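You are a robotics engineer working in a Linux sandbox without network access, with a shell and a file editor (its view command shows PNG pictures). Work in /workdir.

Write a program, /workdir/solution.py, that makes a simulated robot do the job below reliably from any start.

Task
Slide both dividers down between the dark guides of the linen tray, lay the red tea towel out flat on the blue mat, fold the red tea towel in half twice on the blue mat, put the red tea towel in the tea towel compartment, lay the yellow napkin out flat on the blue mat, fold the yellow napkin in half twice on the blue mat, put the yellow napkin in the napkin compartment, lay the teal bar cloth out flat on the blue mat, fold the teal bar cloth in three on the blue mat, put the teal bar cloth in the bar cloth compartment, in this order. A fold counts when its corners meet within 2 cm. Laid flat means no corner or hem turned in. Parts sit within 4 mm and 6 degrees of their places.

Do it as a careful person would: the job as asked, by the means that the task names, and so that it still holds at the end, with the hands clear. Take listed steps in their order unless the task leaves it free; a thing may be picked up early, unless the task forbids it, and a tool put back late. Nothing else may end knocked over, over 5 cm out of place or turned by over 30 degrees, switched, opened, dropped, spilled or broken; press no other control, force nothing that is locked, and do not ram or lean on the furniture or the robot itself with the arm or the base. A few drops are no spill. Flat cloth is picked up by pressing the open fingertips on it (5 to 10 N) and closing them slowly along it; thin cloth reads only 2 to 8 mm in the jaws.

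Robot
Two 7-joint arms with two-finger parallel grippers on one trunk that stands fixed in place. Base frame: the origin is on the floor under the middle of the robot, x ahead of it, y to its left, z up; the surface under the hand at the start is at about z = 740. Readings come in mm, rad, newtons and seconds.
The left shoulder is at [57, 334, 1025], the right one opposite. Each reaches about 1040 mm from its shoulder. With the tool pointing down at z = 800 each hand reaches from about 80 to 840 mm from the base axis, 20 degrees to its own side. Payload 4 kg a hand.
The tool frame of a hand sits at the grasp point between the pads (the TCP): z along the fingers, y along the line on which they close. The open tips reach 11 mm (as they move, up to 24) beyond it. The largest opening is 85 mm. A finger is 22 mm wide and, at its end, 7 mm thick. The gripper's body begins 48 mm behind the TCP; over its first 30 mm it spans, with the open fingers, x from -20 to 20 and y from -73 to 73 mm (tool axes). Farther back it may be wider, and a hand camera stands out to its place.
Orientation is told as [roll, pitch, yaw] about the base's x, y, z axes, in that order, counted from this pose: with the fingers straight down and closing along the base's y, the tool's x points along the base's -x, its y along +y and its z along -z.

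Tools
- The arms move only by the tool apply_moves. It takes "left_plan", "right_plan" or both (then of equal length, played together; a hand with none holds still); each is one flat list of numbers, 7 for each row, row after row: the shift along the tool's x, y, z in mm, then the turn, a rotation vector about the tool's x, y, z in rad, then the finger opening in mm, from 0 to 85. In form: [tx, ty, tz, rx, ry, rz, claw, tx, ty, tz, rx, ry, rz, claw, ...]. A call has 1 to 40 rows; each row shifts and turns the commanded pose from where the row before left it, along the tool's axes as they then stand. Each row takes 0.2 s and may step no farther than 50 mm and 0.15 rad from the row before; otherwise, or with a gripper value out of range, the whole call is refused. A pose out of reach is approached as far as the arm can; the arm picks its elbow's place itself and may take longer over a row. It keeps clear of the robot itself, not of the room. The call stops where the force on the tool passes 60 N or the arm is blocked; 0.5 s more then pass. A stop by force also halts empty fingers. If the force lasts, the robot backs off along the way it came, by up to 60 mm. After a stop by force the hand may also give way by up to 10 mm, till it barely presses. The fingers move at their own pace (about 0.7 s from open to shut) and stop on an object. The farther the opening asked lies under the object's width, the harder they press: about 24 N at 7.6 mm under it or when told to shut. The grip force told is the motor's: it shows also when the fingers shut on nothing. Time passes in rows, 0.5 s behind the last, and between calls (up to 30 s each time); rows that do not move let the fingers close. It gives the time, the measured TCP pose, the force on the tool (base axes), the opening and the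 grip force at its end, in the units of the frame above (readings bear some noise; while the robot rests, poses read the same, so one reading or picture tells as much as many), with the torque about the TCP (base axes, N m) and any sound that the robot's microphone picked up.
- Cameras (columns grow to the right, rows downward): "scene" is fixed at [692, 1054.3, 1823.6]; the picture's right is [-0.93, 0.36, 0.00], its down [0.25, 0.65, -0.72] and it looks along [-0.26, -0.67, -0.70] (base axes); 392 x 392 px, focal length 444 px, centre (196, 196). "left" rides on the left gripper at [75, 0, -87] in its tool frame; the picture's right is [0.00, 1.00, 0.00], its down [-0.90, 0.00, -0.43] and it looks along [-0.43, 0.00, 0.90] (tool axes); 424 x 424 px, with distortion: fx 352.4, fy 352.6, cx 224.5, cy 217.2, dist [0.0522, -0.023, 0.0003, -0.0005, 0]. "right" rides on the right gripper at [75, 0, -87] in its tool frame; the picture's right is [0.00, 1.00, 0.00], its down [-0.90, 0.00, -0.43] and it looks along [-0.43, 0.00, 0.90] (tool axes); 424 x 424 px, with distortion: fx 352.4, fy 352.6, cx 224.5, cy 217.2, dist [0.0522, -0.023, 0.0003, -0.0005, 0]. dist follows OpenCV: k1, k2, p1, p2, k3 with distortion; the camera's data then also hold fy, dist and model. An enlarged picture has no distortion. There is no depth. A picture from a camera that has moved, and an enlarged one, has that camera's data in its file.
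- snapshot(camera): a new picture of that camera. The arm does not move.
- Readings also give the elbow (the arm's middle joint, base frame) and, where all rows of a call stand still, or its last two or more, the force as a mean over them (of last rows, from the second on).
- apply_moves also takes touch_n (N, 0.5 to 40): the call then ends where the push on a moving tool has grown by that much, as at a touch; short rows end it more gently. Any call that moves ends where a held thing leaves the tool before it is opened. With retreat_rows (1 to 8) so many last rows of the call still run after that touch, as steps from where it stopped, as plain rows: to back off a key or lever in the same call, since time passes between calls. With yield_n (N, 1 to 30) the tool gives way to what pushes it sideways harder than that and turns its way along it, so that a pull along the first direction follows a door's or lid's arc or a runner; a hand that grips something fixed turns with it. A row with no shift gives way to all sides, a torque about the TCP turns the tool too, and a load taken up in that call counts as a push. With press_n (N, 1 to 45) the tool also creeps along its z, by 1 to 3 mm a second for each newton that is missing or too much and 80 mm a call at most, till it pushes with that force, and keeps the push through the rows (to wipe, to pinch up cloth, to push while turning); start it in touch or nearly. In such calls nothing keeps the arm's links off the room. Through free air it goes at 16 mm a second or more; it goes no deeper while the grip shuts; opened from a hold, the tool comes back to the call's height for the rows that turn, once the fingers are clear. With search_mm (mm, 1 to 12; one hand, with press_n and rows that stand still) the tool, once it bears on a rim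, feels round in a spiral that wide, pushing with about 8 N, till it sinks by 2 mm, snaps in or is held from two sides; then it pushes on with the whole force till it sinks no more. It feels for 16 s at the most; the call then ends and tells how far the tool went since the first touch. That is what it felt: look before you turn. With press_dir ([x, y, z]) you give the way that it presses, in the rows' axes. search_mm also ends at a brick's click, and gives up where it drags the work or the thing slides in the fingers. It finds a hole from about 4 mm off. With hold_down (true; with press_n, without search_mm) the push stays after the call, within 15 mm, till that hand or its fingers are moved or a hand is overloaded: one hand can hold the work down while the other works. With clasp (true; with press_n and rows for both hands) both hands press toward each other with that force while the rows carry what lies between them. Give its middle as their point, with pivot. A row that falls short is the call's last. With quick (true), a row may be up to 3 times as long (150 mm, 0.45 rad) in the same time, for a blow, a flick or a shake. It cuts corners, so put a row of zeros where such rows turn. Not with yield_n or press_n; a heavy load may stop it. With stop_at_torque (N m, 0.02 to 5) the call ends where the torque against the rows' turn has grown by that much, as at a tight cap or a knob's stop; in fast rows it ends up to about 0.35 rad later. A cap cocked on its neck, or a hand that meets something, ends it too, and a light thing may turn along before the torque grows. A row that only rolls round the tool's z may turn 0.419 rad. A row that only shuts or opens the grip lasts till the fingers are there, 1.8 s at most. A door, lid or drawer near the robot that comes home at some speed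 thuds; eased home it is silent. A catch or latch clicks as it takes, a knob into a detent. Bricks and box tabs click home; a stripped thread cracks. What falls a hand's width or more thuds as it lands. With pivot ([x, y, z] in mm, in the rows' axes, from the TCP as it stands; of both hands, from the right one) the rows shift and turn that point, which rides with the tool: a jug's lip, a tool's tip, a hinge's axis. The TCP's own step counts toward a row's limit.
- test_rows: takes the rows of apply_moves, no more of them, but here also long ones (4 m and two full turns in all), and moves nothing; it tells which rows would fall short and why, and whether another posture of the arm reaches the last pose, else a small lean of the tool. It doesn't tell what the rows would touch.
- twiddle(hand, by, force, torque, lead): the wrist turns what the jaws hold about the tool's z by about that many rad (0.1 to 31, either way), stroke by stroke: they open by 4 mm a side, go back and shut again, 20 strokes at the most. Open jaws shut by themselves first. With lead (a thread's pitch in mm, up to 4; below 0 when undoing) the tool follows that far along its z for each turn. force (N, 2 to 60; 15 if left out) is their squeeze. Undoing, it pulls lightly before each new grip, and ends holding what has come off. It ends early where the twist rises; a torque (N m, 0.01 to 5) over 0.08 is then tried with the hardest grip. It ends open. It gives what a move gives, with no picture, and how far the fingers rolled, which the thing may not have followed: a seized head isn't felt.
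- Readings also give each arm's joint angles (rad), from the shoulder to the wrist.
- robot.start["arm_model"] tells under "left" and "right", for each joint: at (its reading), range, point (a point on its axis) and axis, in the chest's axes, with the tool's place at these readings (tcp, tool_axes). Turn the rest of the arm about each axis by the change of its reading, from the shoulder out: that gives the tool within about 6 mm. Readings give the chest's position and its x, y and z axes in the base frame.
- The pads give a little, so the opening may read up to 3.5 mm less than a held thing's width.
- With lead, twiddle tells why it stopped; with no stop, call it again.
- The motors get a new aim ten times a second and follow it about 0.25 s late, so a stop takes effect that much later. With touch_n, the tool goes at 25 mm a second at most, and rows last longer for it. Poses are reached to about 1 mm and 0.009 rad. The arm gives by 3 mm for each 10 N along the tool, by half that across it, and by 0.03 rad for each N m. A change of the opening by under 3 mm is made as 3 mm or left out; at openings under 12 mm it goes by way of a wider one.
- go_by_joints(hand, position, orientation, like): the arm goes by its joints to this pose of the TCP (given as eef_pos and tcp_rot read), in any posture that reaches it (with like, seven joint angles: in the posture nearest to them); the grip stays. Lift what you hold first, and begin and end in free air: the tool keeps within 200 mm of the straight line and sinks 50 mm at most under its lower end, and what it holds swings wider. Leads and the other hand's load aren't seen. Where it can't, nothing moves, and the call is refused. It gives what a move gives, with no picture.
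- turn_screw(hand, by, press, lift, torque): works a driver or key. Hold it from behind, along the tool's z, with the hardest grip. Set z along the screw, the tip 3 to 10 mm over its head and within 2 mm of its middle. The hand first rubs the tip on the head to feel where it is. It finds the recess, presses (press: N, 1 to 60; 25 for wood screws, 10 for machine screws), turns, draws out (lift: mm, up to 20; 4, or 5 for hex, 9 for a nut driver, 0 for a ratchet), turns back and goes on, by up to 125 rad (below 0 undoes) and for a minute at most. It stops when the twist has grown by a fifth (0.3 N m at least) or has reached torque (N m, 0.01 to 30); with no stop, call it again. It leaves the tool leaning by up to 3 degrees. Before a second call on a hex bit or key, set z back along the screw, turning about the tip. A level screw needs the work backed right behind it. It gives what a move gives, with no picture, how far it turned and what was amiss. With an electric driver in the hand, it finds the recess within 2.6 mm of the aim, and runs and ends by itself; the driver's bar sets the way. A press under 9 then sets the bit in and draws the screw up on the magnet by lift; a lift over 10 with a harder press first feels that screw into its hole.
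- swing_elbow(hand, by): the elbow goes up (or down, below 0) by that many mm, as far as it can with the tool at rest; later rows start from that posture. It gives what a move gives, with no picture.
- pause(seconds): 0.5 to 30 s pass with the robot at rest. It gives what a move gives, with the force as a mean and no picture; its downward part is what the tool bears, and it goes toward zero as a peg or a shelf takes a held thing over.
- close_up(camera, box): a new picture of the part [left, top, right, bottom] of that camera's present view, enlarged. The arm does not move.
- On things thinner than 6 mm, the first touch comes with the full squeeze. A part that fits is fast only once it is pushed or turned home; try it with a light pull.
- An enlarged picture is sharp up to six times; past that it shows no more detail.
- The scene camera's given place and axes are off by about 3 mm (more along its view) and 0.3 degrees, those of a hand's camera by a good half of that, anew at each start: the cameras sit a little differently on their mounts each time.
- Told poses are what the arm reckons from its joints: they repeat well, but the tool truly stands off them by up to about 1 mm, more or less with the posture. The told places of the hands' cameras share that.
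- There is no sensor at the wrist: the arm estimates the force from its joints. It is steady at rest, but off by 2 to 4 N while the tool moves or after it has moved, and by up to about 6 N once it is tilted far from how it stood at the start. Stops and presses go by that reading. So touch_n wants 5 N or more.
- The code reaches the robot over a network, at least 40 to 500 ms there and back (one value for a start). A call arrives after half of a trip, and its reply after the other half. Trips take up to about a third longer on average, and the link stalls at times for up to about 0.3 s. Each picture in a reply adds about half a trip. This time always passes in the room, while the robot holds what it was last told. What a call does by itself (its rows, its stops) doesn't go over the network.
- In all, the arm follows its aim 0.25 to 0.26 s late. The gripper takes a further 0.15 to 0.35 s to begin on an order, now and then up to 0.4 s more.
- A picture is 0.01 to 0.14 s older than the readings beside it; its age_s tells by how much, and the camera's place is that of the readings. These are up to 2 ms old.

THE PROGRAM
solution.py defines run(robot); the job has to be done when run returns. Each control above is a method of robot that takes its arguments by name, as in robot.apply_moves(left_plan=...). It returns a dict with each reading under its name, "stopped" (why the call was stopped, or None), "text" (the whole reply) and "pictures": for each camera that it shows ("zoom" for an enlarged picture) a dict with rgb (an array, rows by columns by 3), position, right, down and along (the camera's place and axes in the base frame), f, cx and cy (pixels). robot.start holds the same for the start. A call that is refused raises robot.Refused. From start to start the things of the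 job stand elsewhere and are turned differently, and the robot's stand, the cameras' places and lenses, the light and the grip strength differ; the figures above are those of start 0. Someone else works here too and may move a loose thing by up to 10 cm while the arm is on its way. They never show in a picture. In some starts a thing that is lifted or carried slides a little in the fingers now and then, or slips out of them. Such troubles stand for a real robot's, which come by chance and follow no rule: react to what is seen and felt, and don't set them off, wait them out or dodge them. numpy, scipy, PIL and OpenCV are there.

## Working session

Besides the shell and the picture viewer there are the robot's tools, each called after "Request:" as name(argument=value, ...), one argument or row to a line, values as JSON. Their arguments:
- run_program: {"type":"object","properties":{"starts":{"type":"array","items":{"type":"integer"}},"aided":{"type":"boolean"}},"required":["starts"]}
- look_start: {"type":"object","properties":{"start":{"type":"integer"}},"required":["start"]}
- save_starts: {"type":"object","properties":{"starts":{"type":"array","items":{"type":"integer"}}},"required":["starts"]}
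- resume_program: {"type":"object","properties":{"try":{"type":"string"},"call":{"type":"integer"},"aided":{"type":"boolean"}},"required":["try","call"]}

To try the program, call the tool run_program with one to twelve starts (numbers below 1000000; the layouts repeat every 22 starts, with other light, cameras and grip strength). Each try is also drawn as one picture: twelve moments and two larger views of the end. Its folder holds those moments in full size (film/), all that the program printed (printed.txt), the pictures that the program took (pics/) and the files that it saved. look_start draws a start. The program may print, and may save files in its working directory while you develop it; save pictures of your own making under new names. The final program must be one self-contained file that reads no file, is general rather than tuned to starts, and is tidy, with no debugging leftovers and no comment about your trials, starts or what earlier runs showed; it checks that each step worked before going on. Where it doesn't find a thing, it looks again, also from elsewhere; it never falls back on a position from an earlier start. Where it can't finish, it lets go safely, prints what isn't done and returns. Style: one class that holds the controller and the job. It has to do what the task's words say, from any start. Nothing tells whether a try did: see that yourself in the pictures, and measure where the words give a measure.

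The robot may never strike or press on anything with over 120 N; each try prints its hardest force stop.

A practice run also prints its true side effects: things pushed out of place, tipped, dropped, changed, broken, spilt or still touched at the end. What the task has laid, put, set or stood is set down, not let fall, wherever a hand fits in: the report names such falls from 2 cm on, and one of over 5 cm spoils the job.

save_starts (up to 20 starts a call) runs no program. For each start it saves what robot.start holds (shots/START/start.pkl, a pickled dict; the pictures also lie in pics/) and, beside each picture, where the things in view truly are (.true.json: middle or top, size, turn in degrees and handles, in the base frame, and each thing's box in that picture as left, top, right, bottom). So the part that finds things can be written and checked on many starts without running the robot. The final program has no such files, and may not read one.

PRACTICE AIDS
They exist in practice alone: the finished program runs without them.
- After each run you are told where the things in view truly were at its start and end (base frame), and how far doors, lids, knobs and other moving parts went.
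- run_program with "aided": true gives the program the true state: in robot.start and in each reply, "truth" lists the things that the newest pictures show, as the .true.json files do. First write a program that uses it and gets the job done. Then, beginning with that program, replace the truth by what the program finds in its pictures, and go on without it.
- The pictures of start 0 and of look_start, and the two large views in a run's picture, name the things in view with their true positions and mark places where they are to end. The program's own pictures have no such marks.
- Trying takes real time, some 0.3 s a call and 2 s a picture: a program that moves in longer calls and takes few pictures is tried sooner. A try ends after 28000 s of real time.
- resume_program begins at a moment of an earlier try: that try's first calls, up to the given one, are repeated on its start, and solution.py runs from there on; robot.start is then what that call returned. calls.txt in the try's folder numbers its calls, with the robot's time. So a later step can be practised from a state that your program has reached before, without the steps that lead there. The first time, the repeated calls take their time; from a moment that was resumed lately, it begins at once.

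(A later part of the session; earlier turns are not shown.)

```bash
cd /workdir; cat dev/p1_head.py
```

```text
"""Fit the dividers into the linen tray, then spread, fold and put away three cloths.

Lengths are in mm and angles in rad, in the base frame.  A pose is the vector
[x, y, z, yaw, lean_x, lean_y]: the place of the shut fingertips, the turn about the vertical
(not wrapped, as the wrist cannot pass its stop) and the way in which the wrist leans over.
"""
import itertools

import cv2
import numpy as np
from scipy import ndimage, optimize
from scipy.spatial.transform import Rotation

HANDS = ("left", "right")
SIDE = {"left": 1, "right": -1}
OTHER = {"left": "right", "right": "left"}
SHOULDER = {"left": np.array([58., 334., 1025.]), "right": np.array([58., -334., 1025.])}
UPPER_ARM, FOREARM, HAND = 421.0, 314.0, 334.0
REACH = (270.0, 715.0)      # shoulder to wrist, with a margin
TIP = 24.5                  # shut fingertips beyond the TCP
CAMERA = np.array([75., 0., -87. - TIP])    # from the fingertips, along the tool's axes
DOWN = np.diag([-1., 1., -1.])
AHEAD, LEFTWARD = np.eye(2)
OUTWARD = 1.5 * np.pi       # yaw (times SIDE) with the camera on the hand's own side
# Balls that cover a hand: x, y, z from the fingertips along the tool's axes, and the radius.
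HAND_BALLS = np.array([[0, 24, -10, 14], [0, -24, -10, 14], [0, 36, -50, 20], [0, -36, -50, 20], [0, 40, -85, 28],
                       [0, -40, -85, 28], [0, 0, -120, 55], [62, 0, -130, 35], [40, 20, -190, 38], [40, -20, -190, 38],
                       [0, 0, -190, 52], [0, 0, -255, 50], [0, 0, -HAND, 55]], float)
# Places on the fingers, opened by 38 mm, that must pass a hanging corner freely.
JAWS = np.array([(x, way * y, z) for way in (1, -1) for x in (-11, 3) for y, z in ((19, 0), (26, 0), (19, -18), (19, -36), (36, -50))], float)
NEAR_TIP = np.array(list(itertools.product((-3, 0, 3), (-3, 0, 3), (3, 8))), float)
ARM_RADII = np.r_[HAND_BALLS[:, 3], [55.] * 4]

MAT_SIZE = np.array([360., 480.])
MAT_TINT = np.array([-0.27, 0.245])
TRAY = np.array([493., 296., 48.])
INSIDE = np.array([477., 280.])
DIVIDER = np.array([277., 6., 40.])
SLOTS = (60.5, -120.5)      # along the tray, from its middle
# Height of the middle, pitch and roll of a divider that rests on the tray's floor, on a rim, or on the guides.
LIES = [(height + 20 * ends, 0.16 * way, roll) for height, roll in ((28, 0), (11, np.pi / 2))
        for ends, way in ((0, 0), (0.7, 1), (0.7, -1), (1, 1), (1, -1), (2, 0))]
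INSET = 50.0                # from a folded cloth's open side to where its end is held
PATIENCE = 5600.0           # s from the start, after which no cloth is begun anew
CLOTHS = {
    "red": dict(name="red tea towel", size=(412., 273.), thickness=2., leaves=4, compartment=(63.5, 238.5)),
    "yellow": dict(name="yellow napkin", size=(275., 275.), thickness=2., leaves=4, compartment=(-117.5, 57.5)),
    "teal": dict(name="teal bar cloth", size=(247., 247.), thickness=5., leaves=3, compartment=(-238.5, -123.5)),
}


class Stuck(Exception):
    """A step could not be done."""


# ---------------------------------------------------------------------- geometry

def unit(v):
    v = np.asarray(v, float)
    return v / max(np.linalg.norm(v), 1e-9)


def cross(a, b):
    return a[..., 0] * b[..., 1] - a[..., 1] * b[..., 0]


def normal(v):
    return np.array([-v[1], v[0]])


def heading(angle):
    return np.array([np.cos(angle), np.sin(angle)])


def bearing(v):
    return np.arctan2(v[1], v[0])


def wrapped(angle, period=2 * np.pi):
    return (angle + period / 2) % period - period / 2


def depth_in(polygon, point):
    """How far a point lies inside a polygon; below zero outside it."""
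    return cv2.pointPolygonTest(polygon.astype(np.float32), tuple(map(float, point)), True)


def pose_at(xy, z, yaw, lean=(0., 0.)):
    return np.array([xy[0], xy[1], z, yaw, lean[0], lean[1]], float)


def spun(vectors, angle):
    """Vectors turned about the vertical."""
    return Rotation.from_rotvec([0, 0, angle]).apply(vectors)


def tilted(pose, angle):
    """A pose turned about the y axis through its fingertips, with its top forward."""
    turn = Rotation.from_rotvec([0, angle, 0]) * Rotation.from_rotvec([-pose[5], pose[4], 0])
    up, (_, _, z, w) = turn.apply([0, 0, 1]), turn.as_quat()
    return pose_at(pose, pose[2], pose[3] + 2 * np.arctan(z / w), unit(up[:2]) * np.arccos(min(up[2], 1)))


def at_height(pose, z):
    return pose_at(pose, z, pose[3], pose[4:])


def shifted(pose, by):
    return pose + np.r_[by, np.zeros(6 - len(by))]


def axes_of(pose):
    c, s = np.cos(pose[3]), np.sin(pose[3])
    return cv2.Rodrigues(np.array([-pose[5], pose[4], 0.]))[0] @ np.array([[-c, -s, 0], [-s, c, 0], [0, 0, -1.]])


def wrist_of(hand, pose):
    """The wrist's place as seen from the shoulder."""
    return pose[:3] - HAND * axes_of(pose)[:, 2] - SHOULDER[hand]


def wrist_room(hand, pose):
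    """How far the hand may still turn before the last joint meets its stop."""
    turn = SIDE[hand] * (pose[3] - bearing(wrist_of(hand, pose)))
    return min(turn, 2 * np.pi - turn)


def yaws_across(hand, xy, across):
    """The yaws at which a hand's fingers close along a direction, the one with most room first."""
    middle = bearing(np.asarray(xy) - SHOULDER[hand][:2]) + SIDE[hand] * np.pi
    best = middle + wrapped(bearing(across) - np.pi / 2 - middle, np.pi)
    return best, best - np.copysign(np.pi, best - middle)


def arm_of(hand, pose):
    """The middles of the balls that cover an arm, and by how many mm the pose overtaxes it."""
    axes = axes_of(pose)
    balls = pose[:3] + HAND_BALLS[:, :3] @ axes.T
    span = np.linalg.norm(balls[-1] - SHOULDER[hand])
    toward = (balls[-1] - SHOULDER[hand]) / span
    along = min((span ** 2 + UPPER_ARM ** 2 - FOREARM ** 2) / (2 * span), UPPER_ARM)
    elbow = SHOULDER[hand] + along * toward + np.sqrt(UPPER_ARM ** 2 - along ** 2) * unit([0, 0, 1] - toward[2] * toward)
    bend = np.arccos(np.clip(unit(balls[-1] - elbow) @ axes[:, 2], -1, 1))
    forearm = balls[-1] + np.outer([0.25, 0.5, 0.75, 1], elbow - balls[-1])
    return np.vstack([balls, forearm]), [REACH[0] - span, span - REACH[1], 200 * (bend - 1.92)]


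def gap_between(first, second):
    return (np.linalg.norm(first[:, None] - second, axis=2) - ARM_RADII[:, None] - ARM_RADII).min()


def faults(poses, gap=12.0):
    """By how many mm poses are out of reach, or bring the two arms too close together."""
    arms = [arm_of(hand, pose) for hand, pose in poses.items()]
    excess = [value for _, strains in arms for value in strains]
    if len(arms) == 2:
        excess.append(gap - gap_between(arms[0][0], arms[1][0]))
    return np.maximum(excess, 0)


def tip_rise(opening):
    """How far the fingertips draw back as they open."""
    return 57 * (1 - np.sqrt(1 - (opening / 114 - 0.1) ** 2))


def eased(poses, rocking=1.0):
    """The poses, leaning as little as frees them of faults, and the cost of it (inf if nothing does).

    `rocking` weighs a lean that lifts one fingertip above the other."""
    def leaning(x):
        return {hand: pose + np.r_[0, 0, 0, 0, a * heading(pose[3]) + b / rocking * normal(heading(pose[3]))]
                for (hand, pose), (a, b) in zip(poses.items(), x.reshape(-1, 2))}

    x = np.zeros(2 * len(poses))
    if faults(poses).max() > 0:
        x = optimize.least_squares(lambda x: np.r_[x, faults(leaning(x)) / 2], x, max_nfev=25, xtol=1e-3, ftol=1e-3).x
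    leant = leaning(x)
    room = min(wrist_room(hand, pose) for hand, pose in leant.items())
    if faults(leant).max() > 4 or room < 0.05 or np.abs(x).max() > (0.42 if rocking > 10 else 0.9):
        return leant, np.inf
    return leant, x @ x + max(0, 0.4 - room)


def eased_way(stations):
    """Ease each (poses, rocking) of a way; gives the poses and the summed cost."""
    way, total = [], 0.0
    for poses, rocking in stations:
        poses, cost = eased(poses, rocking)
        way.append(poses)
        total += cost * (4 if rocking > 10 else 1)
        if total == np.inf:
            break
    return way, total


def best_way(drafts, tries=4):
    """Of drafts (stations, price), the eased way that costs least, and its cost."""
    rough = [price + sum(faults(poses).sum() for poses, _ in stations[::2] + stations[-1:]) / 400 for stations, price in drafts]
    best = None, np.inf
    for index in np.argsort(rough):
        stations, price = drafts[index]
        if tries and price < best[1] - 0.05 and min(wrist_room(h, p) for poses, _ in stations for h, p in poses.items()) > 0:
            way, cost = eased_way(stations)
            best = min(best, (way, cost + price), key=lambda option: option[1])
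            tries -= 1
    return best


# ---------------------------------------------------------------------- pictures

def project(pic, points):
    """Pixels of points in the base frame."""
    d = np.asarray(points, float) - pic["position"]
    depth = np.maximum(d @ pic["along"], 1.0)
    x, y = d @ pic["right"] / depth, d @ pic["down"] / depth
    if "dist" in pic:
        k1, k2, p1, p2, k3 = pic["dist"]
        r2 = np.minimum(x * x + y * y, 1.5)
        gain = 1 + r2 * (k1 + r2 * (k2 + r2 * k3))
        x, y = x * gain + 2 * p1 * x * y + p2 * (r2 + 2 * x * x), y * gain + p1 * (r2 + 2 * y * y) + 2 * p2 * x * y
    return np.stack([pic["cx"] + pic["f"] * x, pic["cy"] + pic.get("fy", pic["f"]) * y], -1)


def sample(pic, xy, z):
    """Tint and brightness at a 2-D array of places on a level, and where these are in view."""
    pixels = project(pic, np.dstack([xy, np.broadcast_to(z, xy.shape[:2])])).astype(np.float32) - 0.5
    seen = cv2.remap(pic["clear"], pixels, None, cv2.INTER_NEAREST) > 0
    return cv2.remap(pic["tint"], pixels, None, cv2.INTER_LINEAR), seen


def grid(middle, half, step=1.0):
    spans = [m + np.arange(-h, h, step) for m, h in zip(middle, np.broadcast_to(half, 2))]
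    return np.dstack(np.meshgrid(*spans, indexing="ij"))


def tint_of(rgb):
    """Log red/green and log blue/green, counted from the table's grey, and log brightness."""
    level = np.log(cv2.GaussianBlur(rgb.astype(np.float32), (0, 0), 0.7) + 4)
    tint = level[..., [0, 2]] - level[..., 1:2]
    lit = tint[level[..., 1] > np.log(35)]
    grey = np.array([0.07, -0.06])
    for spread in (0.13, 0.06, 0.04):
        near = np.concatenate([t[np.abs(t - grey).max(1) < spread] for t in (lit, lit - MAT_TINT)])
        if len(near) > 500:
            grey = np.median(near, 0)
    return np.dstack([tint - grey, level[..., 1]]).astype(np.float32)


def colour_masks(tint, colour):
    """Where a colour may be, and where it surely is."""
    red, blue = tint[..., 0], tint[..., 1]
    if colour == "blue":
        near = np.abs(tint[..., :2] - MAT_TINT).max(-1)
        return near < 0.12, near < 0.05
    if colour == "bamboo":
        maybe = (blue < -0.22) & (red < -0.85 * blue) & (red > -0.33 * blue)
        return maybe, maybe & (blue > -0.7)
    if colour == "teal":
        return (red < -0.2) & (blue < 0.02 - 0.25 * red) & (blue > -0.2), (red < -0.45) & (np.abs(blue) < 0.15)
    if colour == "yellow":
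        return (blue < -0.2) & (red > 0.02) & (red < -0.75 * blue), (blue < -0.8) & (red < -0.4 * blue) & (red > 0)
    maybe = (blue > -0.16 - 0.15 * red) & (blue < -0.045 + 0.35 * np.maximum(red - 0.03, 0)) & (red > -0.02)
    return maybe, (red > 0.6) & (blue > -0.25)


def unlike_bamboo(tint, colour, sure):
    """Where the pale parts of a cloth may be, if it lies on bamboo."""
    red, blue, light = np.moveaxis(tint, 2, 0)
    if colour == "red":
        return (blue > -0.17) & (light > np.median(light[sure]) - 0.3)
    return (blue < -0.58) & (red < -0.4 * blue) if colour == "yellow" else red < -0.13


def distance_to(mask):
    return cv2.distanceTransform((~mask).astype(np.uint8), cv2.DIST_L2, 5)


def main_part(mask, votes):
    """The joined part of a mask that holds most of the votes, with its holes filled."""
    labels, count = ndimage.label(mask)
    return ndimage.binary_fill_holes(labels == 1 + np.bincount(labels[votes], minlength=count + 2)[1:].argmax())


def patch_of(pic, colour, places, z):
    """The main patch of a colour on a grid of places (None without one), and the grid's seen part."""
    tint, seen = sample(pic, places, z)
    maybe, sure = colour_masks(tint, colour)
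    step = np.linalg.norm(places[1, 0] - places[0, 0])
    kernel = np.ones((3, 3), np.uint8)
    sure &= seen
    maybe &= seen & (distance_to(sure) * step < 24)
    maybe = cv2.morphologyEx(cv2.morphologyEx(maybe.astype(np.uint8), cv2.MORPH_OPEN, kernel), cv2.MORPH_CLOSE, kernel)
    patch = main_part(maybe, sure)
    return (patch if (patch & sure).sum() * step ** 2 > 300 else None), seen


def outline_of(mask, places):
    """A patch's outline, anticlockwise, at steps of 1 mm."""
    contour = max(cv2.findContours(mask.astype(np.uint8), cv2.RETR_EXTERNAL, cv2.CHAIN_APPROX_NONE)[0], key=len)[:, 0]
    points = ndimage.gaussian_filter1d(places[contour[:, 1], contour[:, 0]], 1.0, axis=0, mode="wrap")
    if cross(points, np.roll(points, -1, 0)).sum() < 0:
        points = points[::-1]
    points = np.vstack([points, points[:1]])
    run = np.r_[0, np.cumsum(np.linalg.norm(np.diff(points, axis=0), axis=1))]
    steps = np.arange(0, run[-1], 1.0)
    return np.c_[np.interp(steps, run, points[:, 0]), np.interp(steps, run, points[:, 1])]


def lifted(pic, xy, z, height):
    """The place at another height on the line of sight to a place."""
    eye = pic["position"]
    return eye[:2] + (xy - eye[:2]) * (eye[2] - height) / (eye[2] - z)


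def quad_of(outline):
    """The four corners, anticlockwise, of the straight-sided figure that fits an outline, and the worst misfit."""
    quad = cv2.boxPoints(cv2.minAreaRect(outline.astype(np.float32))).astype(float)
    if cross(quad[1] - quad[0], quad[2] - quad[1]) < 0:
        quad = quad[::-1]
    for _ in range(2):
        sides = np.roll(quad, -1, 0) - quad
        off = np.array([cross(unit(side), outline - start) for start, side in zip(quad, sides)])
        lines = []
        for k in range(4):
            points = outline[np.abs(off).argmin(0) == k]
            if len(points) < 10:
                return quad, np.inf
            lines.append(cv2.fitLine(points.astype(np.float32), cv2.DIST_L1, 0, 0.01, 0.01).ravel().astype(float))
        quad = np.array([a[2:] + a[:2] * cross(b[2:] - a[2:], b[:2]) / cross(a[:2], b[:2])
                         for a, b in zip(np.roll(lines, 1, 0), lines)])
    return quad, np.abs(off).min(0).max()


def excess_of(outline, size):
    """By how much the sides of the rectangle round an outline differ from a size."""
    return np.abs(np.sort(cv2.minAreaRect(outline.astype(np.float32))[1]) - np.sort(size)).max()


def meeting_point(eyes, sights):
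    """The place nearest to lines of sight, and by how much the worst of them misses it."""
    across = [np.eye(3) - np.outer(unit(sight), unit(sight)) for sight in sights]
    point = np.linalg.solve(np.sum(across, 0), np.sum([a @ eye for a, eye in zip(across, eyes)], 0))
    return point, max(np.linalg.norm(a @ (point - eye)) for a, eye in zip(across, eyes))


def hems_at(tip, eyes, sights):
    """The directions of a hanging corner's two hems that best fit its edges in the views, and the misfit."""
    turns = np.array(list(itertools.product(np.arange(0, np.pi, 0.08), np.arange(-0.7, 0.71, 0.14), np.arange(-0.7, 0.71, 0.1))))
    hems = Rotation.from_euler("ZXY", turns).as_matrix() @ np.array([[1, -1], [0, 0], [1, 1]]) / np.sqrt(2)
    misfit = 0.05 * (turns[:, 1:] ** 2).sum(1)
    for eye, sight in zip(eyes, sights):
        right = unit(np.cross(tip - eye, [0, 0, 1]))
        up = np.cross(right, unit(tip - eye))
        edges = np.array([unit(edge) - unit(sight[0]) for edge in sight[1:]])
        misfit += ((np.sort(np.arctan2(right @ hems, up @ hems)) - np.sort(np.arctan2(edges @ right, edges @ up))) ** 2).sum(1)
    return hems[misfit.argmin()].T, misfit.min()


# A box is the vector [x, y, z, yaw, pitch, roll].  A view is a camera's place, a level, and the
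# points on that level behind the outline of what the camera sees of bamboo.

def box_axes(box):
    return Rotation.from_euler("ZYX", box[3:]).as_matrix()


def box_corners(box, size):
    return box[:3] + np.array(list(itertools.product((-0.5, 0.5), repeat=3))) * size @ box_axes(box).T


def footprint(box, size):
    return cv2.convexHull(box_corners(box, size)[:, :2].astype(np.float32))[:, 0].astype(float)


def off_box(views, box, size):
    """How far each point of the views lies outside a box's outline."""
    corners, distances = box_corners(box, size), []
    for eye, z, points in views:
        shadow = eye[:2] + (corners[:, :2] - eye[:2]) * (eye[2] - z) / (eye[2] - corners[:, 2:])
        hull = shadow[cv2.convexHull(shadow.astype(np.float32), returnPoints=False)[:, 0]]
        out = -normal((np.roll(hull, -1, 0) - hull).T)
        out /= np.linalg.norm(out, axis=0)
        distances.append((points @ out - (hull * out.T).sum(1)).max(1))
    return np.concatenate(distances)


def fit_box(views, box, size, free, scales):
    """The box that fits the views best when its `free` entries may change, with ever less regard for strays."""
    box, units = box.copy(), np.array([1, 1, 1, 0.007, 0.007, 0.05])[free]

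    def misfit(x):
        trial = box.copy()
        trial[free] += x * units
        return np.r_[off_box(views, trial, size), 0.05 * x]

    for scale in scales:
        box[free] += units * optimize.least_squares(misfit, np.zeros(len(free)), loss="arctan", f_scale=scale, max_nfev=15, ftol=1e-4).x
    return box


def view_of(pic, mask, seen, places, z):
    contours = cv2.findContours(mask.astype(np.uint8), cv2.RETR_EXTERNAL, cv2.CHAIN_APPROX_NONE)[0]
    columns, rows = np.vstack([np.zeros((0, 1, 2), int), *contours])[::3, 0].T
    inside = ndimage.binary_erosion(seen, iterations=4)[rows, columns]
    return pic["position"], z, places[rows[inside], columns[inside]]


def without(views, dropped):
    parts = np.split(dropped, np.cumsum([len(points) for _, _, points in views])[:-1])
    return [(eye, z, points[~part]) for (eye, z, points), part in zip(views, parts)]
```

```bash
cd /workdir; cat dev/p5_fold.py dev/p6_flow.py
```

```text
    # ------------------------------------------------------------------ folding

    @staticmethod
    def facing(quad, way):
        """A figure's corners, beginning with the two of the side that lies farthest along a way."""
        return np.roll(quad, -np.argmax((quad + np.roll(quad, -1, 0)) @ way), 0)

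    def lift_in_half(self, quad, trail):
        """Lift a cloth by its middle line and trail it down doubled, with the fold toward `trail`."""
        quad = self.facing(quad, trail)
        middles = (quad[[0, 1]] + quad[[3, 2]]) / 2
        along, width = unit(middles[1] - middles[0]), np.linalg.norm(middles[1] - middles[0])
        depth = np.linalg.norm(quad[0] + quad[1] - quad[2] - quad[3]) / 4
        opening = 42
        hang = depth - opening / 2
        middle = np.array([max(self.mat[0] - 110, 385) + depth / 2, self.mat[1] + min(MAT_SIZE[1] / 2 - width / 2 - 10, 50)])
        way, _ = self.plan_lay([(spot, normal(along)) for spot in middles + [13 * along, -13 * along]], -trail, width - 27,
                               [(trail, middle + (depth / 2 - 22) * trail, 0)],
                               [(hang + 85, hang + 30, 0), (hang + 60, hang - 10, 0.1), (hang, hang - 16, 0.2), (hang / 2, hang / 2 - 5, 0.3), (0, 10, 0.4)])
        if way and self.pinch(way[0], opening, most=4.5) and self.move(*way[2:6]) and self.hook("hung", "left") and self.move(*way[5:], step=25):
            self.hook("laid", "left")
            self.let_go(HANDS, 24)
        else:
            self.give_up_hold(HANDS)

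    def ends_of(self, quad, out, spine):
        """A strip's corners: the end toward `out`, then the other, each with its corner at the spine first."""
        quad = self.facing(quad, out)
        return quad[[0, 1, 3, 2]] if (quad[0] - quad[1]) @ spine > 0 else quad[[1, 0, 2, 3]]

    def scoop(self, hand, ends, leaves):
        """Take the end of a folded cloth flat between the pads, near its open side.  True if they have all its leaves.

        The other hand lifts it by its spine, so that the lower finger can slide under every leaf."""
        def under(aside, reach, height=1.5, width=56):
            spot = ends[1] + aside * across - reach * out
            pose = pose_at(spot, self.level + height + 6, yaws_across(hand, spot, out)[0], 1.03 * out)
            return shifted(pose, width / 2 * np.r_[-np.cos(1.03) * out, np.sin(1.03)] + tip_rise(width) * axes_of(pose)[:, 2])

        helper, breadth, depth, back, lift, opening = OTHER[hand], np.linalg.norm(ends[0] - ends[1]), 28, 68, 42, 56
        bite, rock, pinched, scooped = {2: (42, 0.07, 0.6, 1.0), 4: (54, 0.06, 2.15, 2.6)}[leaves]
        out, across = unit(ends[0] + ends[1] - ends[2] - ends[3]), unit(ends[0] - ends[1])
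        spot = ends[0] + back * unit(ends[2] - ends[0]) - (bite / 2 - 7) * across
        yaw = max(yaws_across(helper, spot, normal(out)), key=lambda yaw: heading(yaw) @ out)
        hold = eased({helper: pose_at(spot, self.level + 20, yaw, -0.15 * out + rock * across)}, 20)[0][helper]
        if not self.travel({hand: under(breadth + 18, -70, 90), **eased({helper: at_height(hold, self.level + 70)})[0]}, opening):
            return False
        V = self.variant if leaves == 4 else {}
        inset, gap, over = V.get('inset', INSET), V.get('gap', opening), V.get('over', 0)
        if not self.pinch({helper: hold}, bite, {helper: -across}, [0, 0, lift, 0, *-0.2 * out - rock * across], least=pinched):
            return False
        self.hook("raised")
        entry = breadth - max(bite, 52)
        self.move({hand: under(breadth + 18, -10, 20)}, {hand: under(breadth + 18, depth)}, step=30)
        self.move({hand: under(entry, depth)}, step=12)
        self.hook("lift")
        self.nudge([helper], [0, 0, 5 - lift], step=14)
        if V.get('unpinch'):
            self.work_fingers([helper], [0, 0, 0, *np.arange(15, bite + 6, 8)], {helper: -across}, 5)
        self.set_fingers([helper], *[self.grip[helper]] * 4, press_n=5, hold_down=True)
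        self.hook("pinned")
        if gap < opening:
            self.play([{hand: under(entry, depth, 2.5, gap + (opening - gap) * share)} for share in (1, 1, 0.7, 0.4, 0.1, 0, 0)], gap)
        self.move({hand: under(inset - over, depth, 1.5, gap)}, {hand: under(inset, depth, 1.5, gap)}, step=12)
        self.hook("in")
        self.play([{hand: under(inset, depth, 2.5, gap * share)} for share in (1, 1, 0.75, 0.5, 0.25, 0, 0, 0)], 0)
        self.nudge([helper], [0, 0, 8])
        self.set_fingers([helper], max(32, self.grip[helper]))
        self.move(*[{helper: shifted(self.pose(helper), [*-away * out, up])} for away, up in ((20, 50), (120, 140))])
        self.hook("held", hand)
        if self.holds([hand], scooped):
            return True
        self.play([{hand: under(inset, depth, 2.5, opening * share)} for share in (0, 0, 0.25, 0.5, 0.75, 1, 1)], opening)
        self.move({hand: under(inset, -30, 4)}, {hand: under(inset, -60, 80)}, step=20)
        return False

    def look_past(self, hand, colour, ends):
        """The shape of a cloth whose end a hand has just scooped up, as seen by the other hand; without it, the hand lets go."""
        other = OTHER[hand]
        self.move(self.view_poses([other], ends[2:].mean(0), 30, 280), grip=85)
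        shape = self.shape_in([self.picture(other)], colour, ends.mean(0))
        self.move({other: self.rest_pose(other)})
        if shape is None:
            self.give_up_hold([hand])
        return shape

    def fold_end_over(self, colour, quad, spine):
        """Take a strip's left end over onto its right end."""
        ends = self.ends_of(quad, LEFTWARD, spine)
        if not self.scoop("left", ends, 2):
            return
        shape = self.look_past("left", colour, ends)
        if shape is None:
            return
        ends, start = self.ends_of(quad_of(shape["outline"])[0], LEFTWARD, spine), self.pose("left")
        back = unit(ends[1] - ends[3])
        end = start[:2] - ((start[:2] - ends[3]) @ back - 31) * back - 3 * spine
        self.hook("ends", ends, end)
        half = np.linalg.norm(end - start[:2]) / 2
        keys = [(0.08, 0.3 * half + 10, 0.75), (0.3, 0.76 * half + 9, 0.3), (0.6, 0.76 * half + 9, 0), (0.85, 0.4 * half + 18, -0.3), (1, 18, -0.4)]
        way = [eased({"left": pose_at(start[:2] + share * (end - start[:2]), self.level + z, start[3], lean * back)})[0] for share, z, lean in keys]
        if self.move(*way, step=28):
            self.hook("end")
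            return self.let_go(["left"], 50)
        self.give_up_hold(["left"])

    def fold_in_three(self, quad, forth):
        """Pinch a cloth a third of the way in and lay that line on the far hem, so that its three leaves zigzag."""
        quad = self.facing(quad, forth)
        far, near = quad[:2], quad[[3, 2]]
        along = unit(far[1] - far[0])
        forth, drafts = -normal(along), []
        keys = [(1 / 3, 0, 0, 20), (0.54, 48, 0, 4), (0.66, 58, 0.1, 2), (0.8, 46, 0.3, 2), (0.89, 20, 0.4, 4)]
        for hands in itertools.permutations(HANDS):
            for yaws in itertools.product(*[yaws_across(hand, spot, forth) for hand, spot in zip(hands, near)]):
                drafts.append(([({hand: pose_at(spot, self.level + z, yaw, lean * forth)
                                  for hand, spot, yaw in zip(hands, near + share * (far - near) + [15 * along, -15 * along], yaws)}, rocking)
                                for share, z, lean, rocking in keys], 0))
        way, _ = best_way(drafts)
        if way and self.pinch(way[0], 56, dict.fromkeys(HANDS, forth), [*8 * forth, 25]) and self.move(*way[1:], step=20):
            self.hook("end")
            self.let_go(HANDS, 30)
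        else:
            self.give_up_hold(HANDS)

    # ------------------------------------------------------------------ putting away

    def compartment(self, colour):
        return self.tray[:2] + np.mean(CLOTHS[colour]["compartment"]) * heading(self.tray[3])

    def carry(self, colour, quad, spine):
        """Take a folded cloth by its open end and trail it into its compartment.  True if it was set down there.

        The hand leans as it did in taking it: so the leaves land as they lay."""
        ends = self.ends_of(quad, -LEFTWARD, spine)
        shape = self.scoop("right", ends, 4) and self.look_past("right", colour, ends)
        if not shape:
            return False
        edge, far = (ends[k + 1] + INSET * unit(ends[k] - ends[k + 1]) for k in (0, 2))
        start, out, length = self.pose("right"), unit(edge - far), np.linalg.norm(edge - far)
        hang, floor, drafts = length - 24, self.level + self.variant.get('floor', 6), []
        last_lean, free_lean = np.interp([270 - hang, 236 - hang], [40, 60, 80, 100, 125, 150], [0, 0.3, 0.5, 0.63, 0.88, 1])
        for turn in (0, np.pi, -np.pi):
            trail = -normal(heading(wrapped(self.tray[3], np.pi) + turn))
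            first = self.compartment(colour) + (start[:2] - shape["middle"] - 6 * spine) @ normal(out) * normal(trail) - 130 * trail
            yaw = start[3] + turn + wrapped(bearing(trail) - bearing(out) - turn)
            stations = [pose_at(start[:2] - 0.2 * hang * out, self.level + 0.5 * hang, start[3], out),
                        pose_at(start[:2] - 0.6 * hang * out, floor + hang + 60, start[3], 0.7 * out)]
            stations += [pose_at(first + along * trail, floor + z, yaw, lean * trail) for along, z, lean in
                         ((25, hang + 60, 0.7), (32, hang + 10, 1.03), (hang / 2 + 20, hang / 2 + 15, 1.03),
                          (hang - 20, 50, min(last_lean + 0.3, 1.03)), (hang, 15, last_lean),
                          (hang + 2, 18, last_lean), (hang + 34, 8 + 11 * free_lean, free_lean), (hang + 38, 80, free_lean))]
            drafts.append(([({"right": pose}, 0.6) for pose in stations], 0.1 * abs(turn)))
        way, _ = best_way(drafts)
        if not (way and self.move(*way[:3], step=30) and self.move(*way[3:-3], step=25) and self.holds(["right"])):
            self.give_up_hold(["right"])
            return False
        self.hook("end", "right")
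        if self.variant.get('low'):
            self.move(way[-3], way[-3], way[-3], grip=26)
            self.move(way[-2], step=10)
            self.move(way[-1], step=30)
        else:
            self.let_go(["right"], 40)
        return True

    def carry_strip(self, colour, quad):
        """Squeeze a long, narrow pad across near both its ends, and set it down in its compartment.  True if it was set down there."""
        def holding(middle, along, z):
            return {hand: pose_at(middle + SIDE[hand] * 66 * along, self.level + z, SIDE[hand] * OUTWARD + bearing(along) - np.pi / 2,
                                  SIDE[hand] * leans[hand] * along) for hand in HANDS}

        quad = self.facing(quad, LEFTWARD)
        start = quad.mean(0), unit(quad[:2].mean(0) - quad[2:].mean(0))
        goal = self.compartment(colour), normal(heading(wrapped(self.tray[3], np.pi)))
        leans = {"left": 0.05, "right": 0.05}
        while leans["left"] < 0.8 and max(faults(holding(*goal, z)).max() for z in (10, 110)) > 0:
            leans["left"] += 0.05
        if not self.pinch(holding(*start, 0), 85, pile=22):
            self.let_go(HANDS, 85)
            return False
        if not (self.move(*[eased(holding(*place, 110))[0] for place in (start, goal)], step=30)
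                and self.move(holding(*goal, 22), step=15) and self.holds(HANDS)):
            self.give_up_hold()
            return False
        self.hook("end", "right")
        self.set_fingers(HANDS, 68)
        self.nudge(HANDS, [0, 0, 90], step=20)
        return True

    def hook(self, tag, *what):
        return True

    # ------------------------------------------------------------------ the job

    # A check weighs each flaw against its limit.  The limits widen by `leeway` when a cloth has been begun anew.

    def flat_quad(self, shape, size, leeway):
        """The corners of a cloth that lies flat on the mat, else None."""
        quad, misfit = quad_of(shape["outline"])
        sides = np.sort(np.linalg.norm(quad - np.roll(quad, 1, 0), axis=1))
        blunt = max(np.linalg.norm(shape["outline"] - corner, axis=1).min() for corner in quad)
        flaws = [abs(1 - shape["area"] / size.prod()) / 0.037, misfit / 9, blunt / 10, np.abs(np.repeat(np.sort(size), 2) - sides).max() / 13]
        self.hook("flaws", flaws)
        return quad if max(flaws) < 1 + leeway and self.on_mat(quad, 6 + 100 * leeway).all() else None

    def folded_quad(self, shape, size, leeway):
        """The corners of a folded cloth whose leaves lie square on each other, else None."""
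        quad, misfit = quad_of(shape["outline"])
        flaws = [abs(0.985 - shape["area"] / size.prod()) / 0.05, misfit / 11.5, excess_of(shape["outline"], size) / 8]
        self.hook("flaws", flaws)
        return quad if max(flaws) < 1 + leeway else None

    def is_put_away(self, colour, size, leeway):
        """Whether the folded cloth lies in its compartment, with its leaves square on each other."""
        verdicts = []
        for shift, yaw in ((-50, -OUTWARD), (50, np.pi - OUTWARD)):
            self.travel(eased({"right": pose_at(self.compartment(colour) + [0, shift], self.level + 260, yaw)})[0], 85)
            verdicts.append(self.put_in(self.picture("right"), colour, size, leeway))
        return all(verdicts)

    def put_in(self, pic, colour, size, leeway):
        middle = self.compartment(colour)
        places = grid(middle, (120, 170))
        tint, seen = sample(pic, places, self.level + 12)
        sure = colour_masks(tint, colour)[1] & seen
        if sure.sum() < 2000:
            return False
        inside = (places - self.tray[:2]) @ box_axes(self.tray)[:2, :2]
        maybe = unlike_bamboo(tint, colour, sure) & seen & (np.abs(inside) < INSIDE / 2 + 6).all(-1) & (distance_to(sure) < 26)
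        patch = ndimage.binary_opening(ndimage.binary_fill_holes(ndimage.binary_closing(sure | maybe, iterations=2)), np.ones((15, 15)))
        if not patch.any():
            return False
        patch = main_part(patch, sure)
        (low, high), (along, across) = CLOTHS[colour]["compartment"], inside[patch].T
        beyond = max(low - along.min(), along.max() - high, np.abs(across).max() - INSIDE[1] / 2)
        flaws = [abs(0.975 - patch.sum() / size.prod()) / 0.085, excess_of(outline_of(patch, places), size) / 13.5, beyond / 3]
        self.hook("put", flaws)
        return max(flaws) < 1 + leeway

    def put_away(self, colour, quad):
        """Take the folded cloth a step toward its compartment.  True once it has been set down there."""
        if self.tray_has_moved():
            self.find_tray()
        if CLOTHS[colour]["leaves"] == 3:
            return self.carry_strip(colour, quad)
        quad = self.facing(quad, LEFTWARD)
        room = quad[2:, 1].mean() - footprint(self.tray, TRAY)[:, 1].max()
        if room < 160:
            self.slide("left", quad[:2].mean(0) - 30 * LEFTWARD, quad[1] - quad[0], (178 - room) * LEFTWARD)
            return False
        return self.carry(colour, quad, AHEAD)

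    def fold_and_put_away(self, colour, leeway):
        """Fold a cloth that has been laid on the mat, and put it away.  True if it ends neat in its compartment.

        After each step, its outline on the mat tells whether the step is done, or can be tried again, or has spoilt it."""
        cloth = CLOTHS[colour]
        whole = np.array(cloth["size"])
        if cloth["leaves"] == 3:
            steps = [(whole, lambda quad: self.fold_in_three(quad, AHEAD))]
            folded, slack = whole / [1, 3] + [0, cloth["thickness"]], leeway + 0.6
        else:
            steps = [(whole, lambda quad: self.lift_in_half(quad, AHEAD)), (whole / [1, 2], lambda quad: self.fold_end_over(colour, quad, AHEAD))]
            folded, slack = whole / 2, leeway
        steps.append((folded, lambda quad: self.put_away(colour, quad)))
        stages, tries = [0], np.zeros(len(steps))
        while tries.max() < 4:
            self.unwind()
            shape = self.look_at_mat(colour)
            if shape is None or not shape["whole"]:
                return False
            quads = {stage: self.folded_quad(shape, steps[stage][0], slack + 0.3 * (tries[stage] > 0)) if stage else self.flat_quad(shape, whole, leeway) for stage in stages}
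            stage = next((stage for stage in stages if quads[stage] is not None), None)
            self.hook("stage", stage, quads.get(stage))
            if stage is None:
                self.last_seen = shape
                return False
            if steps[stage][1](quads[stage]):
                return self.is_put_away(colour, folded, slack)
            tries[stage] += 1
            stages = range(stage, min(stage + 2, len(steps)))
        return False

    def do_cloth(self, colour):
        """Spread a cloth, fold it and put it away, beginning anew whenever it does not come out neat."""
        self.last_seen, lays = None, 0
        while self.reading["time_s"] < PATIENCE:
            try:
                self.unwind()
                shape, self.last_seen = self.last_seen or self.find_cloth(colour), None
                laid = self.open_in_air(shape, colour)
                if not laid:
                    self.give_up_hold()
                if self.fold_and_put_away(colour, min(0.08 * lays, 0.7)):
                    return
                lays += laid
            except self.robot.Refused:
                self.give_up_hold()
                lays += 1
        raise Stuck(f"the {CLOTHS[colour]['name']} does not come out neat")

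    def set_up(self):
        for hand in HANDS:
            self.take_posture(hand)
        self.find_mat()
        self.find_tray()

    def run(self):
        steps = [("finding the mat and the tray", self.set_up, ())]
        steps += [(f"fitting divider {number}", self.fit_divider, (slot,)) for number, slot in enumerate(SLOTS, 1)]
        steps += [(f"folding and putting away the {cloth['name']}", self.do_cloth, (colour,)) for colour, cloth in CLOTHS.items()]
        try:
            while steps:
                steps[0][1](*steps[0][2])
                steps.pop(0)
        except (Stuck, self.robot.Refused) as trouble:
            print(f"Stopped: {trouble}.  Not done: {'; '.join(name for name, _, _ in steps)}.")
            self.give_up_hold()
        else:
            self.travel({hand: self.rest_pose(hand) for hand in HANDS}, 85)
            print("The dividers are in, and the three cloths lie folded in their compartments.")


def run(robot):
    LinenJob(robot).run()
```

```bash
cd /workdir; cat dev/layers3.py; cat dev/takes.py | head -40; sed -n '/def carry_trials/,$p' dev/dbg.py
```

```text
"""Offsets of leaves 2..4 from leaf 1 at the named moments: layers3.py GLOBS colour"""
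import sys, re, glob, ast, numpy as np
rows = []
for f in sorted(sum([glob.glob(f'/workdir/runs/{g}/log.txt') for g in sys.argv[1].split(',')], [])):
    order = None; cur = None; var = ''
    for l in open(f):
        if 'RES variant' in l: var = l.split('RES variant')[1].strip()
        m = re.search(r'(RES stage (\w+) (\w+)|RES put|RES ends|PK \d+ (\w+ \w+)) .*?(\([\d.]+, [\d.]+, \[\[.*?\]\]\))', l)
        if not m or 'teal' in l: continue
        op, top, P = ast.literal_eval(m[5]); P = np.array(P, float)
        if m[3] == '0':
            far, left = P[:, 0] > P[:, 0].mean(), P[:, 1] > P[:, 1].mean()
            order = [np.flatnonzero((far == a) & (left == b))[0] for a, b in ((1, 0), (0, 0), (0, 1), (1, 1))]
        if order is None: continue
        Q = P[order]; Q = Q - Q[0]
        if m[3] == '1': one = Q
        if m[3] == '2' or m[3] == 'none' and 0.15 < op < 0.36 and cur is None:
            cur = dict(run=f.split('/')[-2], colour=m[2], mat=Q, one=one, var=var); rows.append(cur)
        elif m[3] in ('0', '1', 'none'): cur = None
        if cur is not None and m[4] == 'carry end': cur['end'] = Q
        if cur is not None and 'put' in m[1] and 'put' not in cur: cur['put'] = Q
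def sp(Q): return np.linalg.norm(Q[:, None, :2] - Q[None, :, :2], axis=2).max()
def fmt(Q): return ' '.join('(%3d,%3d)' % tuple(q[:2]) for q in Q[1:]) + ' =%2d' % sp(Q)
for r in rows:
    if r['colour'] == sys.argv[2]:
        print(r['run'][:3], r['run'][9:].ljust(3), 'f1 (%3d,%3d)(%3d,%3d)' % (*(r['one'][1] - r['one'][0])[:2], *(r['one'][3] - r['one'][2])[:2]), '| mat', fmt(r['mat']), *(['| put', fmt(r['put'])] if 'put' in r else []), r['var'])
import sys, re, glob, numpy as np
rows = []
for f in sorted(sum([glob.glob(f'/workdir/runs/{g}/log.txt') for g in sys.argv[1].split(',')], [])):
    colour = None; cur = None; first = True
    for l in open(f):
        m = re.match(r'\[ *(\d+) +(\d+) +\d+\] (.*)', l)
        if not m: continue
        t, s = int(m[2]), m[3]
        if s.startswith('> do_cloth'): colour = s.split()[2]
        elif s.startswith('> hang_up'): first = True; cur = None
        elif s.startswith('> choose_corner'): t0 = t
        elif s.startswith('< choose_corner') or s.startswith('> give_up'): pass
        if s.startswith('RES choice'):
            g = re.search(r'spot: \[(.*?)\], roll: (\S+), slant: (\S+), cost: (\S+), risk: (\S+), sure: (\w+)', s)
            cur = dict(run=f.split('/')[-2][9:], t=t, dt=t - t0, colour=colour, first=first, spot=np.array(g[1].split(), float), roll=float(g[2]), slant=float(g[3]), cost=float(g[4]), risk=float(g[5]), sure=g[6] == 'True', notes=[])
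            rows.append(cur)
        if cur is None: continue
        g = re.search(r'take_tip at tip \w w\S+ c\d \[(.*?)\]', s)
        if g: cur['at'] = g[1]; cur['wait'] = True
        elif cur.get('wait') and s.strip().startswith('. apply'): cur['w'] = re.search(r' w([\d.]+)', s)[1]; cur['wait'] = False
        elif s.startswith('< hand_over'): first = False
        elif s.startswith('< trace_hem'): cur['notes'].append(s[12:15])
        elif s.startswith('> trace_hem'): cur['notes'].append('tr')
        elif s.startswith('RES stage') and 'S' not in cur: w = s.split(); cur['S'] = 1; cur['notes'] += [w[3], w[4][1:-1]]
for r in sorted(rows, key=lambda r: (r['colour'], not r['first'], r['risk'])):
    if r['colour'] in sys.argv[2]:
        print(r['colour'][0], r['run'], '%4d' % r['t'], 'mid' if r['first'] else 're ', '%3ds' % r['dt'], 'len%4d' % -r['spot'][2], 'roll%5.2f sl%5.2f c%4.1f r%.2f' % (r['roll'], r['slant'], r['cost'], r['risk']), '!' if r['sure'] else '?', '[%s]' % r.get('at'), 'w', r.get('w'), *r['notes'])
def carry_trials(c, n, variants):
    """Carry the folded cloth again and again, back onto the mat."""
    state = dict(k=n)
    c.compartment = lambda colour: np.array([455., c.mat[1] + dict(red=120, yellow=50)[colour] - 130])
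    def put_away(colour, quad):
        corner_views(c, colour, 'fold')
        for k in range(7):
            if time.time() - c.t0 > c.limit: raise TimeUp
            quad = c.facing(quad, LEFTWARD); room = quad[2:, 1].mean() - footprint(c.tray, TRAY)[:, 1].max(); ok = False
            if room < 160: c.slide('left', quad[:2].mean(0) - 30 * LEFTWARD, quad[1] - quad[0], (178 - room) * LEFTWARD)
            else:
                state['k'] += 1; v = variants(state['k']); c.variant = dict(v, floor=0); c.log('RES variant', k, v); c.hook('stage', 2, quad)
                ok = c.carry(colour, quad, AHEAD)
            c.unwind(); shape = c.look_at_mat(colour)
            if shape is None: break
            quad = quad_of(shape['outline'])[0]; P = np.array(c.true(colour)['own_corners'])
            if ok: c.hook('put', [excess_of(shape['outline'], np.array(CLOTHS[colour]['size']) / 2)]); corner_views(c, colour, 'put')
            c.last_seen = shape
            if np.linalg.norm(P[:, None, :2] - P[None, :, :2], axis=2).max() > 42: break
        raise Again
    c.put_away = put_away
```

```bash
cd /workdir; python3 - <<'E'
import re,glob,ast,numpy as np
rows=[]
for d in sorted(glob.glob('runs/076_*')):
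    L=[l for l in open(d+'/log.txt') if 'RES' in l]
    for i,l in enumerate(L):
        if 'RES variant' in l:
            k=int(re.search(r'variant (\d+)',l).group(1)); v=ast.literal_eval(l[l.index('{'):])
            m=re.search(r'stage (\w+) 2 .*?(\[\[.*\]\]).*spread ([\d.]+)',L[i+1])
            col,before,s0=m.group(1),np.array(ast.literal_eval(m.group(2))),float(m.group(3))
            after=None; info=[]
            for l2 in L[i+2:i+9]:
                if 'RES variant' in l2 or 'RES stage' in l2: break
                if 'RES shut' in l2 or 'pinched' in l2 or 'held' in l2: info.append(l2.split('RES ')[1].strip().split(' ',1)[1])
                if 'RES put' in l2:
                    m=re.search(r'(\[\[.*\]\]).*spread ([\d.]+)',l2); after=np.array(ast.literal_eval(m.group(1))); s1=float(m.group(2)); break
            rows.append((col,str(sorted((a,b) for a,b in v.items() if a not in('low','inset'))),v['low'],v['inset'],d[-3:],k,s0,None if after is None else s1,info))
for r in sorted(rows,key=lambda r:r[:4]): print(r)
E
```

```text
('red', "[('gap', 10), ('unpinch', 1)]", 0, 36, '151', 2, 16.0, 16.0, ['[8.20]', '[7.50]', 'right 4.1 32.6'])
('red', "[('gap', 10), ('unpinch', 1)]", 1, 36, '146', 2, 7.0, 5.0, ['[8.00]', '[7.60]', 'right 4.2 22.9'])
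('red', "[('gap', 12)]", 0, 50, '146', 4, 17.0, 21.0, ['[6.10]', '[5.30]', 'right 4.9 22.9'])
('red', "[('gap', 12)]", 0, 50, '149', 1, 7.0, 188.0, ['[5.20]', '[3.20]', 'right 2.9 12.2'])
('red', "[('gap', 12)]", 1, 50, '151', 4, 16.0, 19.0, ['[6.50]', '[4.40]', 'right 4.1 32.7'])
('red', "[('gap', 12)]", 1, 50, '153', 2, 14.0, 18.0, ['[5.00]', '[4.30]', 'right 4.0 36.0'])
('red', "[('gap', 7)]", 0, 36, '153', 3, 18.0, 43.0, ['[2.60]', '[2.60]', 'right 3.6 44.5'])
('red', "[('gap', 7)]", 1, 50, '146', 5, 21.0, 31.0, ['[10.60]', '[10.30]', 'right 4.2 23.2'])
('red', "[('gap', 7)]", 1, 50, '149', 1, 33.0, 64.0, ['[7.60]', '[5.20]', 'right 4.3 42.8'])
('red', "[('over', 14)]", 0, 50, '146', 1, 10.0, 7.0, ['[7.20]', '[7.20]', 'right 4.2 22.9'])
('red', "[('over', 14)]", 1, 36, '151', 1, 14.0, 16.0, ['[7.10]', '[7.10]', 'right 4.1 33.5'])
('red', '[]', 1, 36, '146', 3, 5.0, 17.0, ['[11.80]', '[10.60]', 'right 7.6 22.9'])
('red', '[]', 1, 50, '151', 3, 16.0, 16.0, ['[6.50]', '[4.80]', 'right 4.4 32.8'])
('red', '[]', 1, 50, '153', 1, 9.0, 14.0, ['[7.30]', '[3.60]', 'right 3.6 44.4'])
('yellow', "[('gap', 10), ('unpinch', 1)]", 0, 36, '147', 5, 31.0, 47.0, ['[8.40]', '[7.20]', 'right 2.8 21.1'])
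('yellow', "[('gap', 10), ('unpinch', 1)]", 0, 36, '152', 0, 6.0, 20.0, ['[4.80]', '[4.80]', 'right 2.9 41.0'])
('yellow', "[('gap', 10), ('unpinch', 1)]", 1, 36, '147', 0, 15.0, 14.0, ['[6.80]', '[2.40]', 'right 2.8 21.8'])
('yellow', "[('gap', 10), ('unpinch', 1)]", 1, 50, '154', 3, 33.0, 183.0, ['[8.30]', '[4.80]', 'right 2.9 11.3'])
('yellow', "[('gap', 10), ('unpinch', 1)]", 1, 50, '155', 2, 28.0, 29.0, ['[6.40]', '[3.60]', 'right 2.8 30.9'])
('yellow', "[('gap', 12)]", 0, 50, '147', 2, 39.0, 41.0, ['[3.60]', '[3.20]', 'right 3.2 2.3'])
('yellow', "[('gap', 12)]", 1, 36, '155', 4, 36.0, 31.0, ['[3.90]', '[3.90]', 'right 2.8 6.8'])
('yellow', "[('gap', 12)]", 1, 50, '152', 2, 22.0, 35.0, ['[3.20]', '[3.20]', 'right 3.6 7.2'])
('yellow', "[('gap', 12)]", 1, 50, '154', 0, 13.0, 20.0, ['[7.20]', '[5.10]', 'right 3.2 28.9'])
('yellow', "[('gap', 7)]", 0, 36, '154', 1, 20.0, 35.0, ['[6.40]', '[3.50]', 'right 2.9 28.8'])
('yellow', "[('gap', 7)]", 0, 36, '155', 0, 21.0, None, ['[9.20]', '[8.40]', 'right 2.0 30.9'])
('yellow', "[('gap', 7)]", 1, 36, '155', 5, 31.0, 37.0, ['[8.10]', '[3.90]', 'right 2.8 30.7'])
('yellow', "[('gap', 7)]", 1, 50, '145', 0, 15.0, 149.0, ['[3.20]', '[2.80]', 'right 2.8 29.8'])
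('yellow', "[('gap', 7)]", 1, 50, '147', 3, 41.0, None, ['[8.00]', '[3.60]', 'right 2.4 21.8'])
('yellow', "[('gap', 7)]", 1, 50, '150', 0, 12.0, 45.0, ['[3.60]', '[2.90]', 'right 3.1 20.0'])
('yellow', "[('over', 14)]", 0, 50, '145', 0, 21.0, 12.0, ['[6.90]', '[5.20]', 'right 2.8 29.9'])
('yellow', "[('over', 14)]", 0, 50, '155', 6, 37.0, 40.0, ['[6.40]', '[5.30]', 'right 2.8 30.5'])
('yellow', "[('over', 14)]", 1, 36, '147', 4, 39.0, None, ['[6.80]', '[4.00]', 'right 2.4 22.2'])
('yellow', "[('over', 14)]", 1, 36, '154', 2, 35.0, None, ['[6.10]', '[4.80]', 'right 2.4 29.3'])
('yellow', "[('over', 14)]", 1, 36, '155', 1, 19.0, 28.0, ['[8.10]', '[5.60]', 'right 2.8 30.7'])
('yellow', '[]', 0, 50, '154', 0, 12.0, 20.0, ['[6.70]', '[4.00]', 'right 2.9 28.8'])
('yellow', '[]', 0, 50, '155', 3, 29.0, 36.0, ['[3.90]', '[3.60]', 'right 2.8 31.1'])
('yellow', '[]', 1, 36, '147', 1, 14.0, 39.0, ['[9.20]', '[8.40]', 'right 3.2 10.0'])
('yellow', '[]', 1, 50, '152', 1, 20.0, 22.0, ['[4.00]', '[4.00]', 'right 3.2 40.9'])
```

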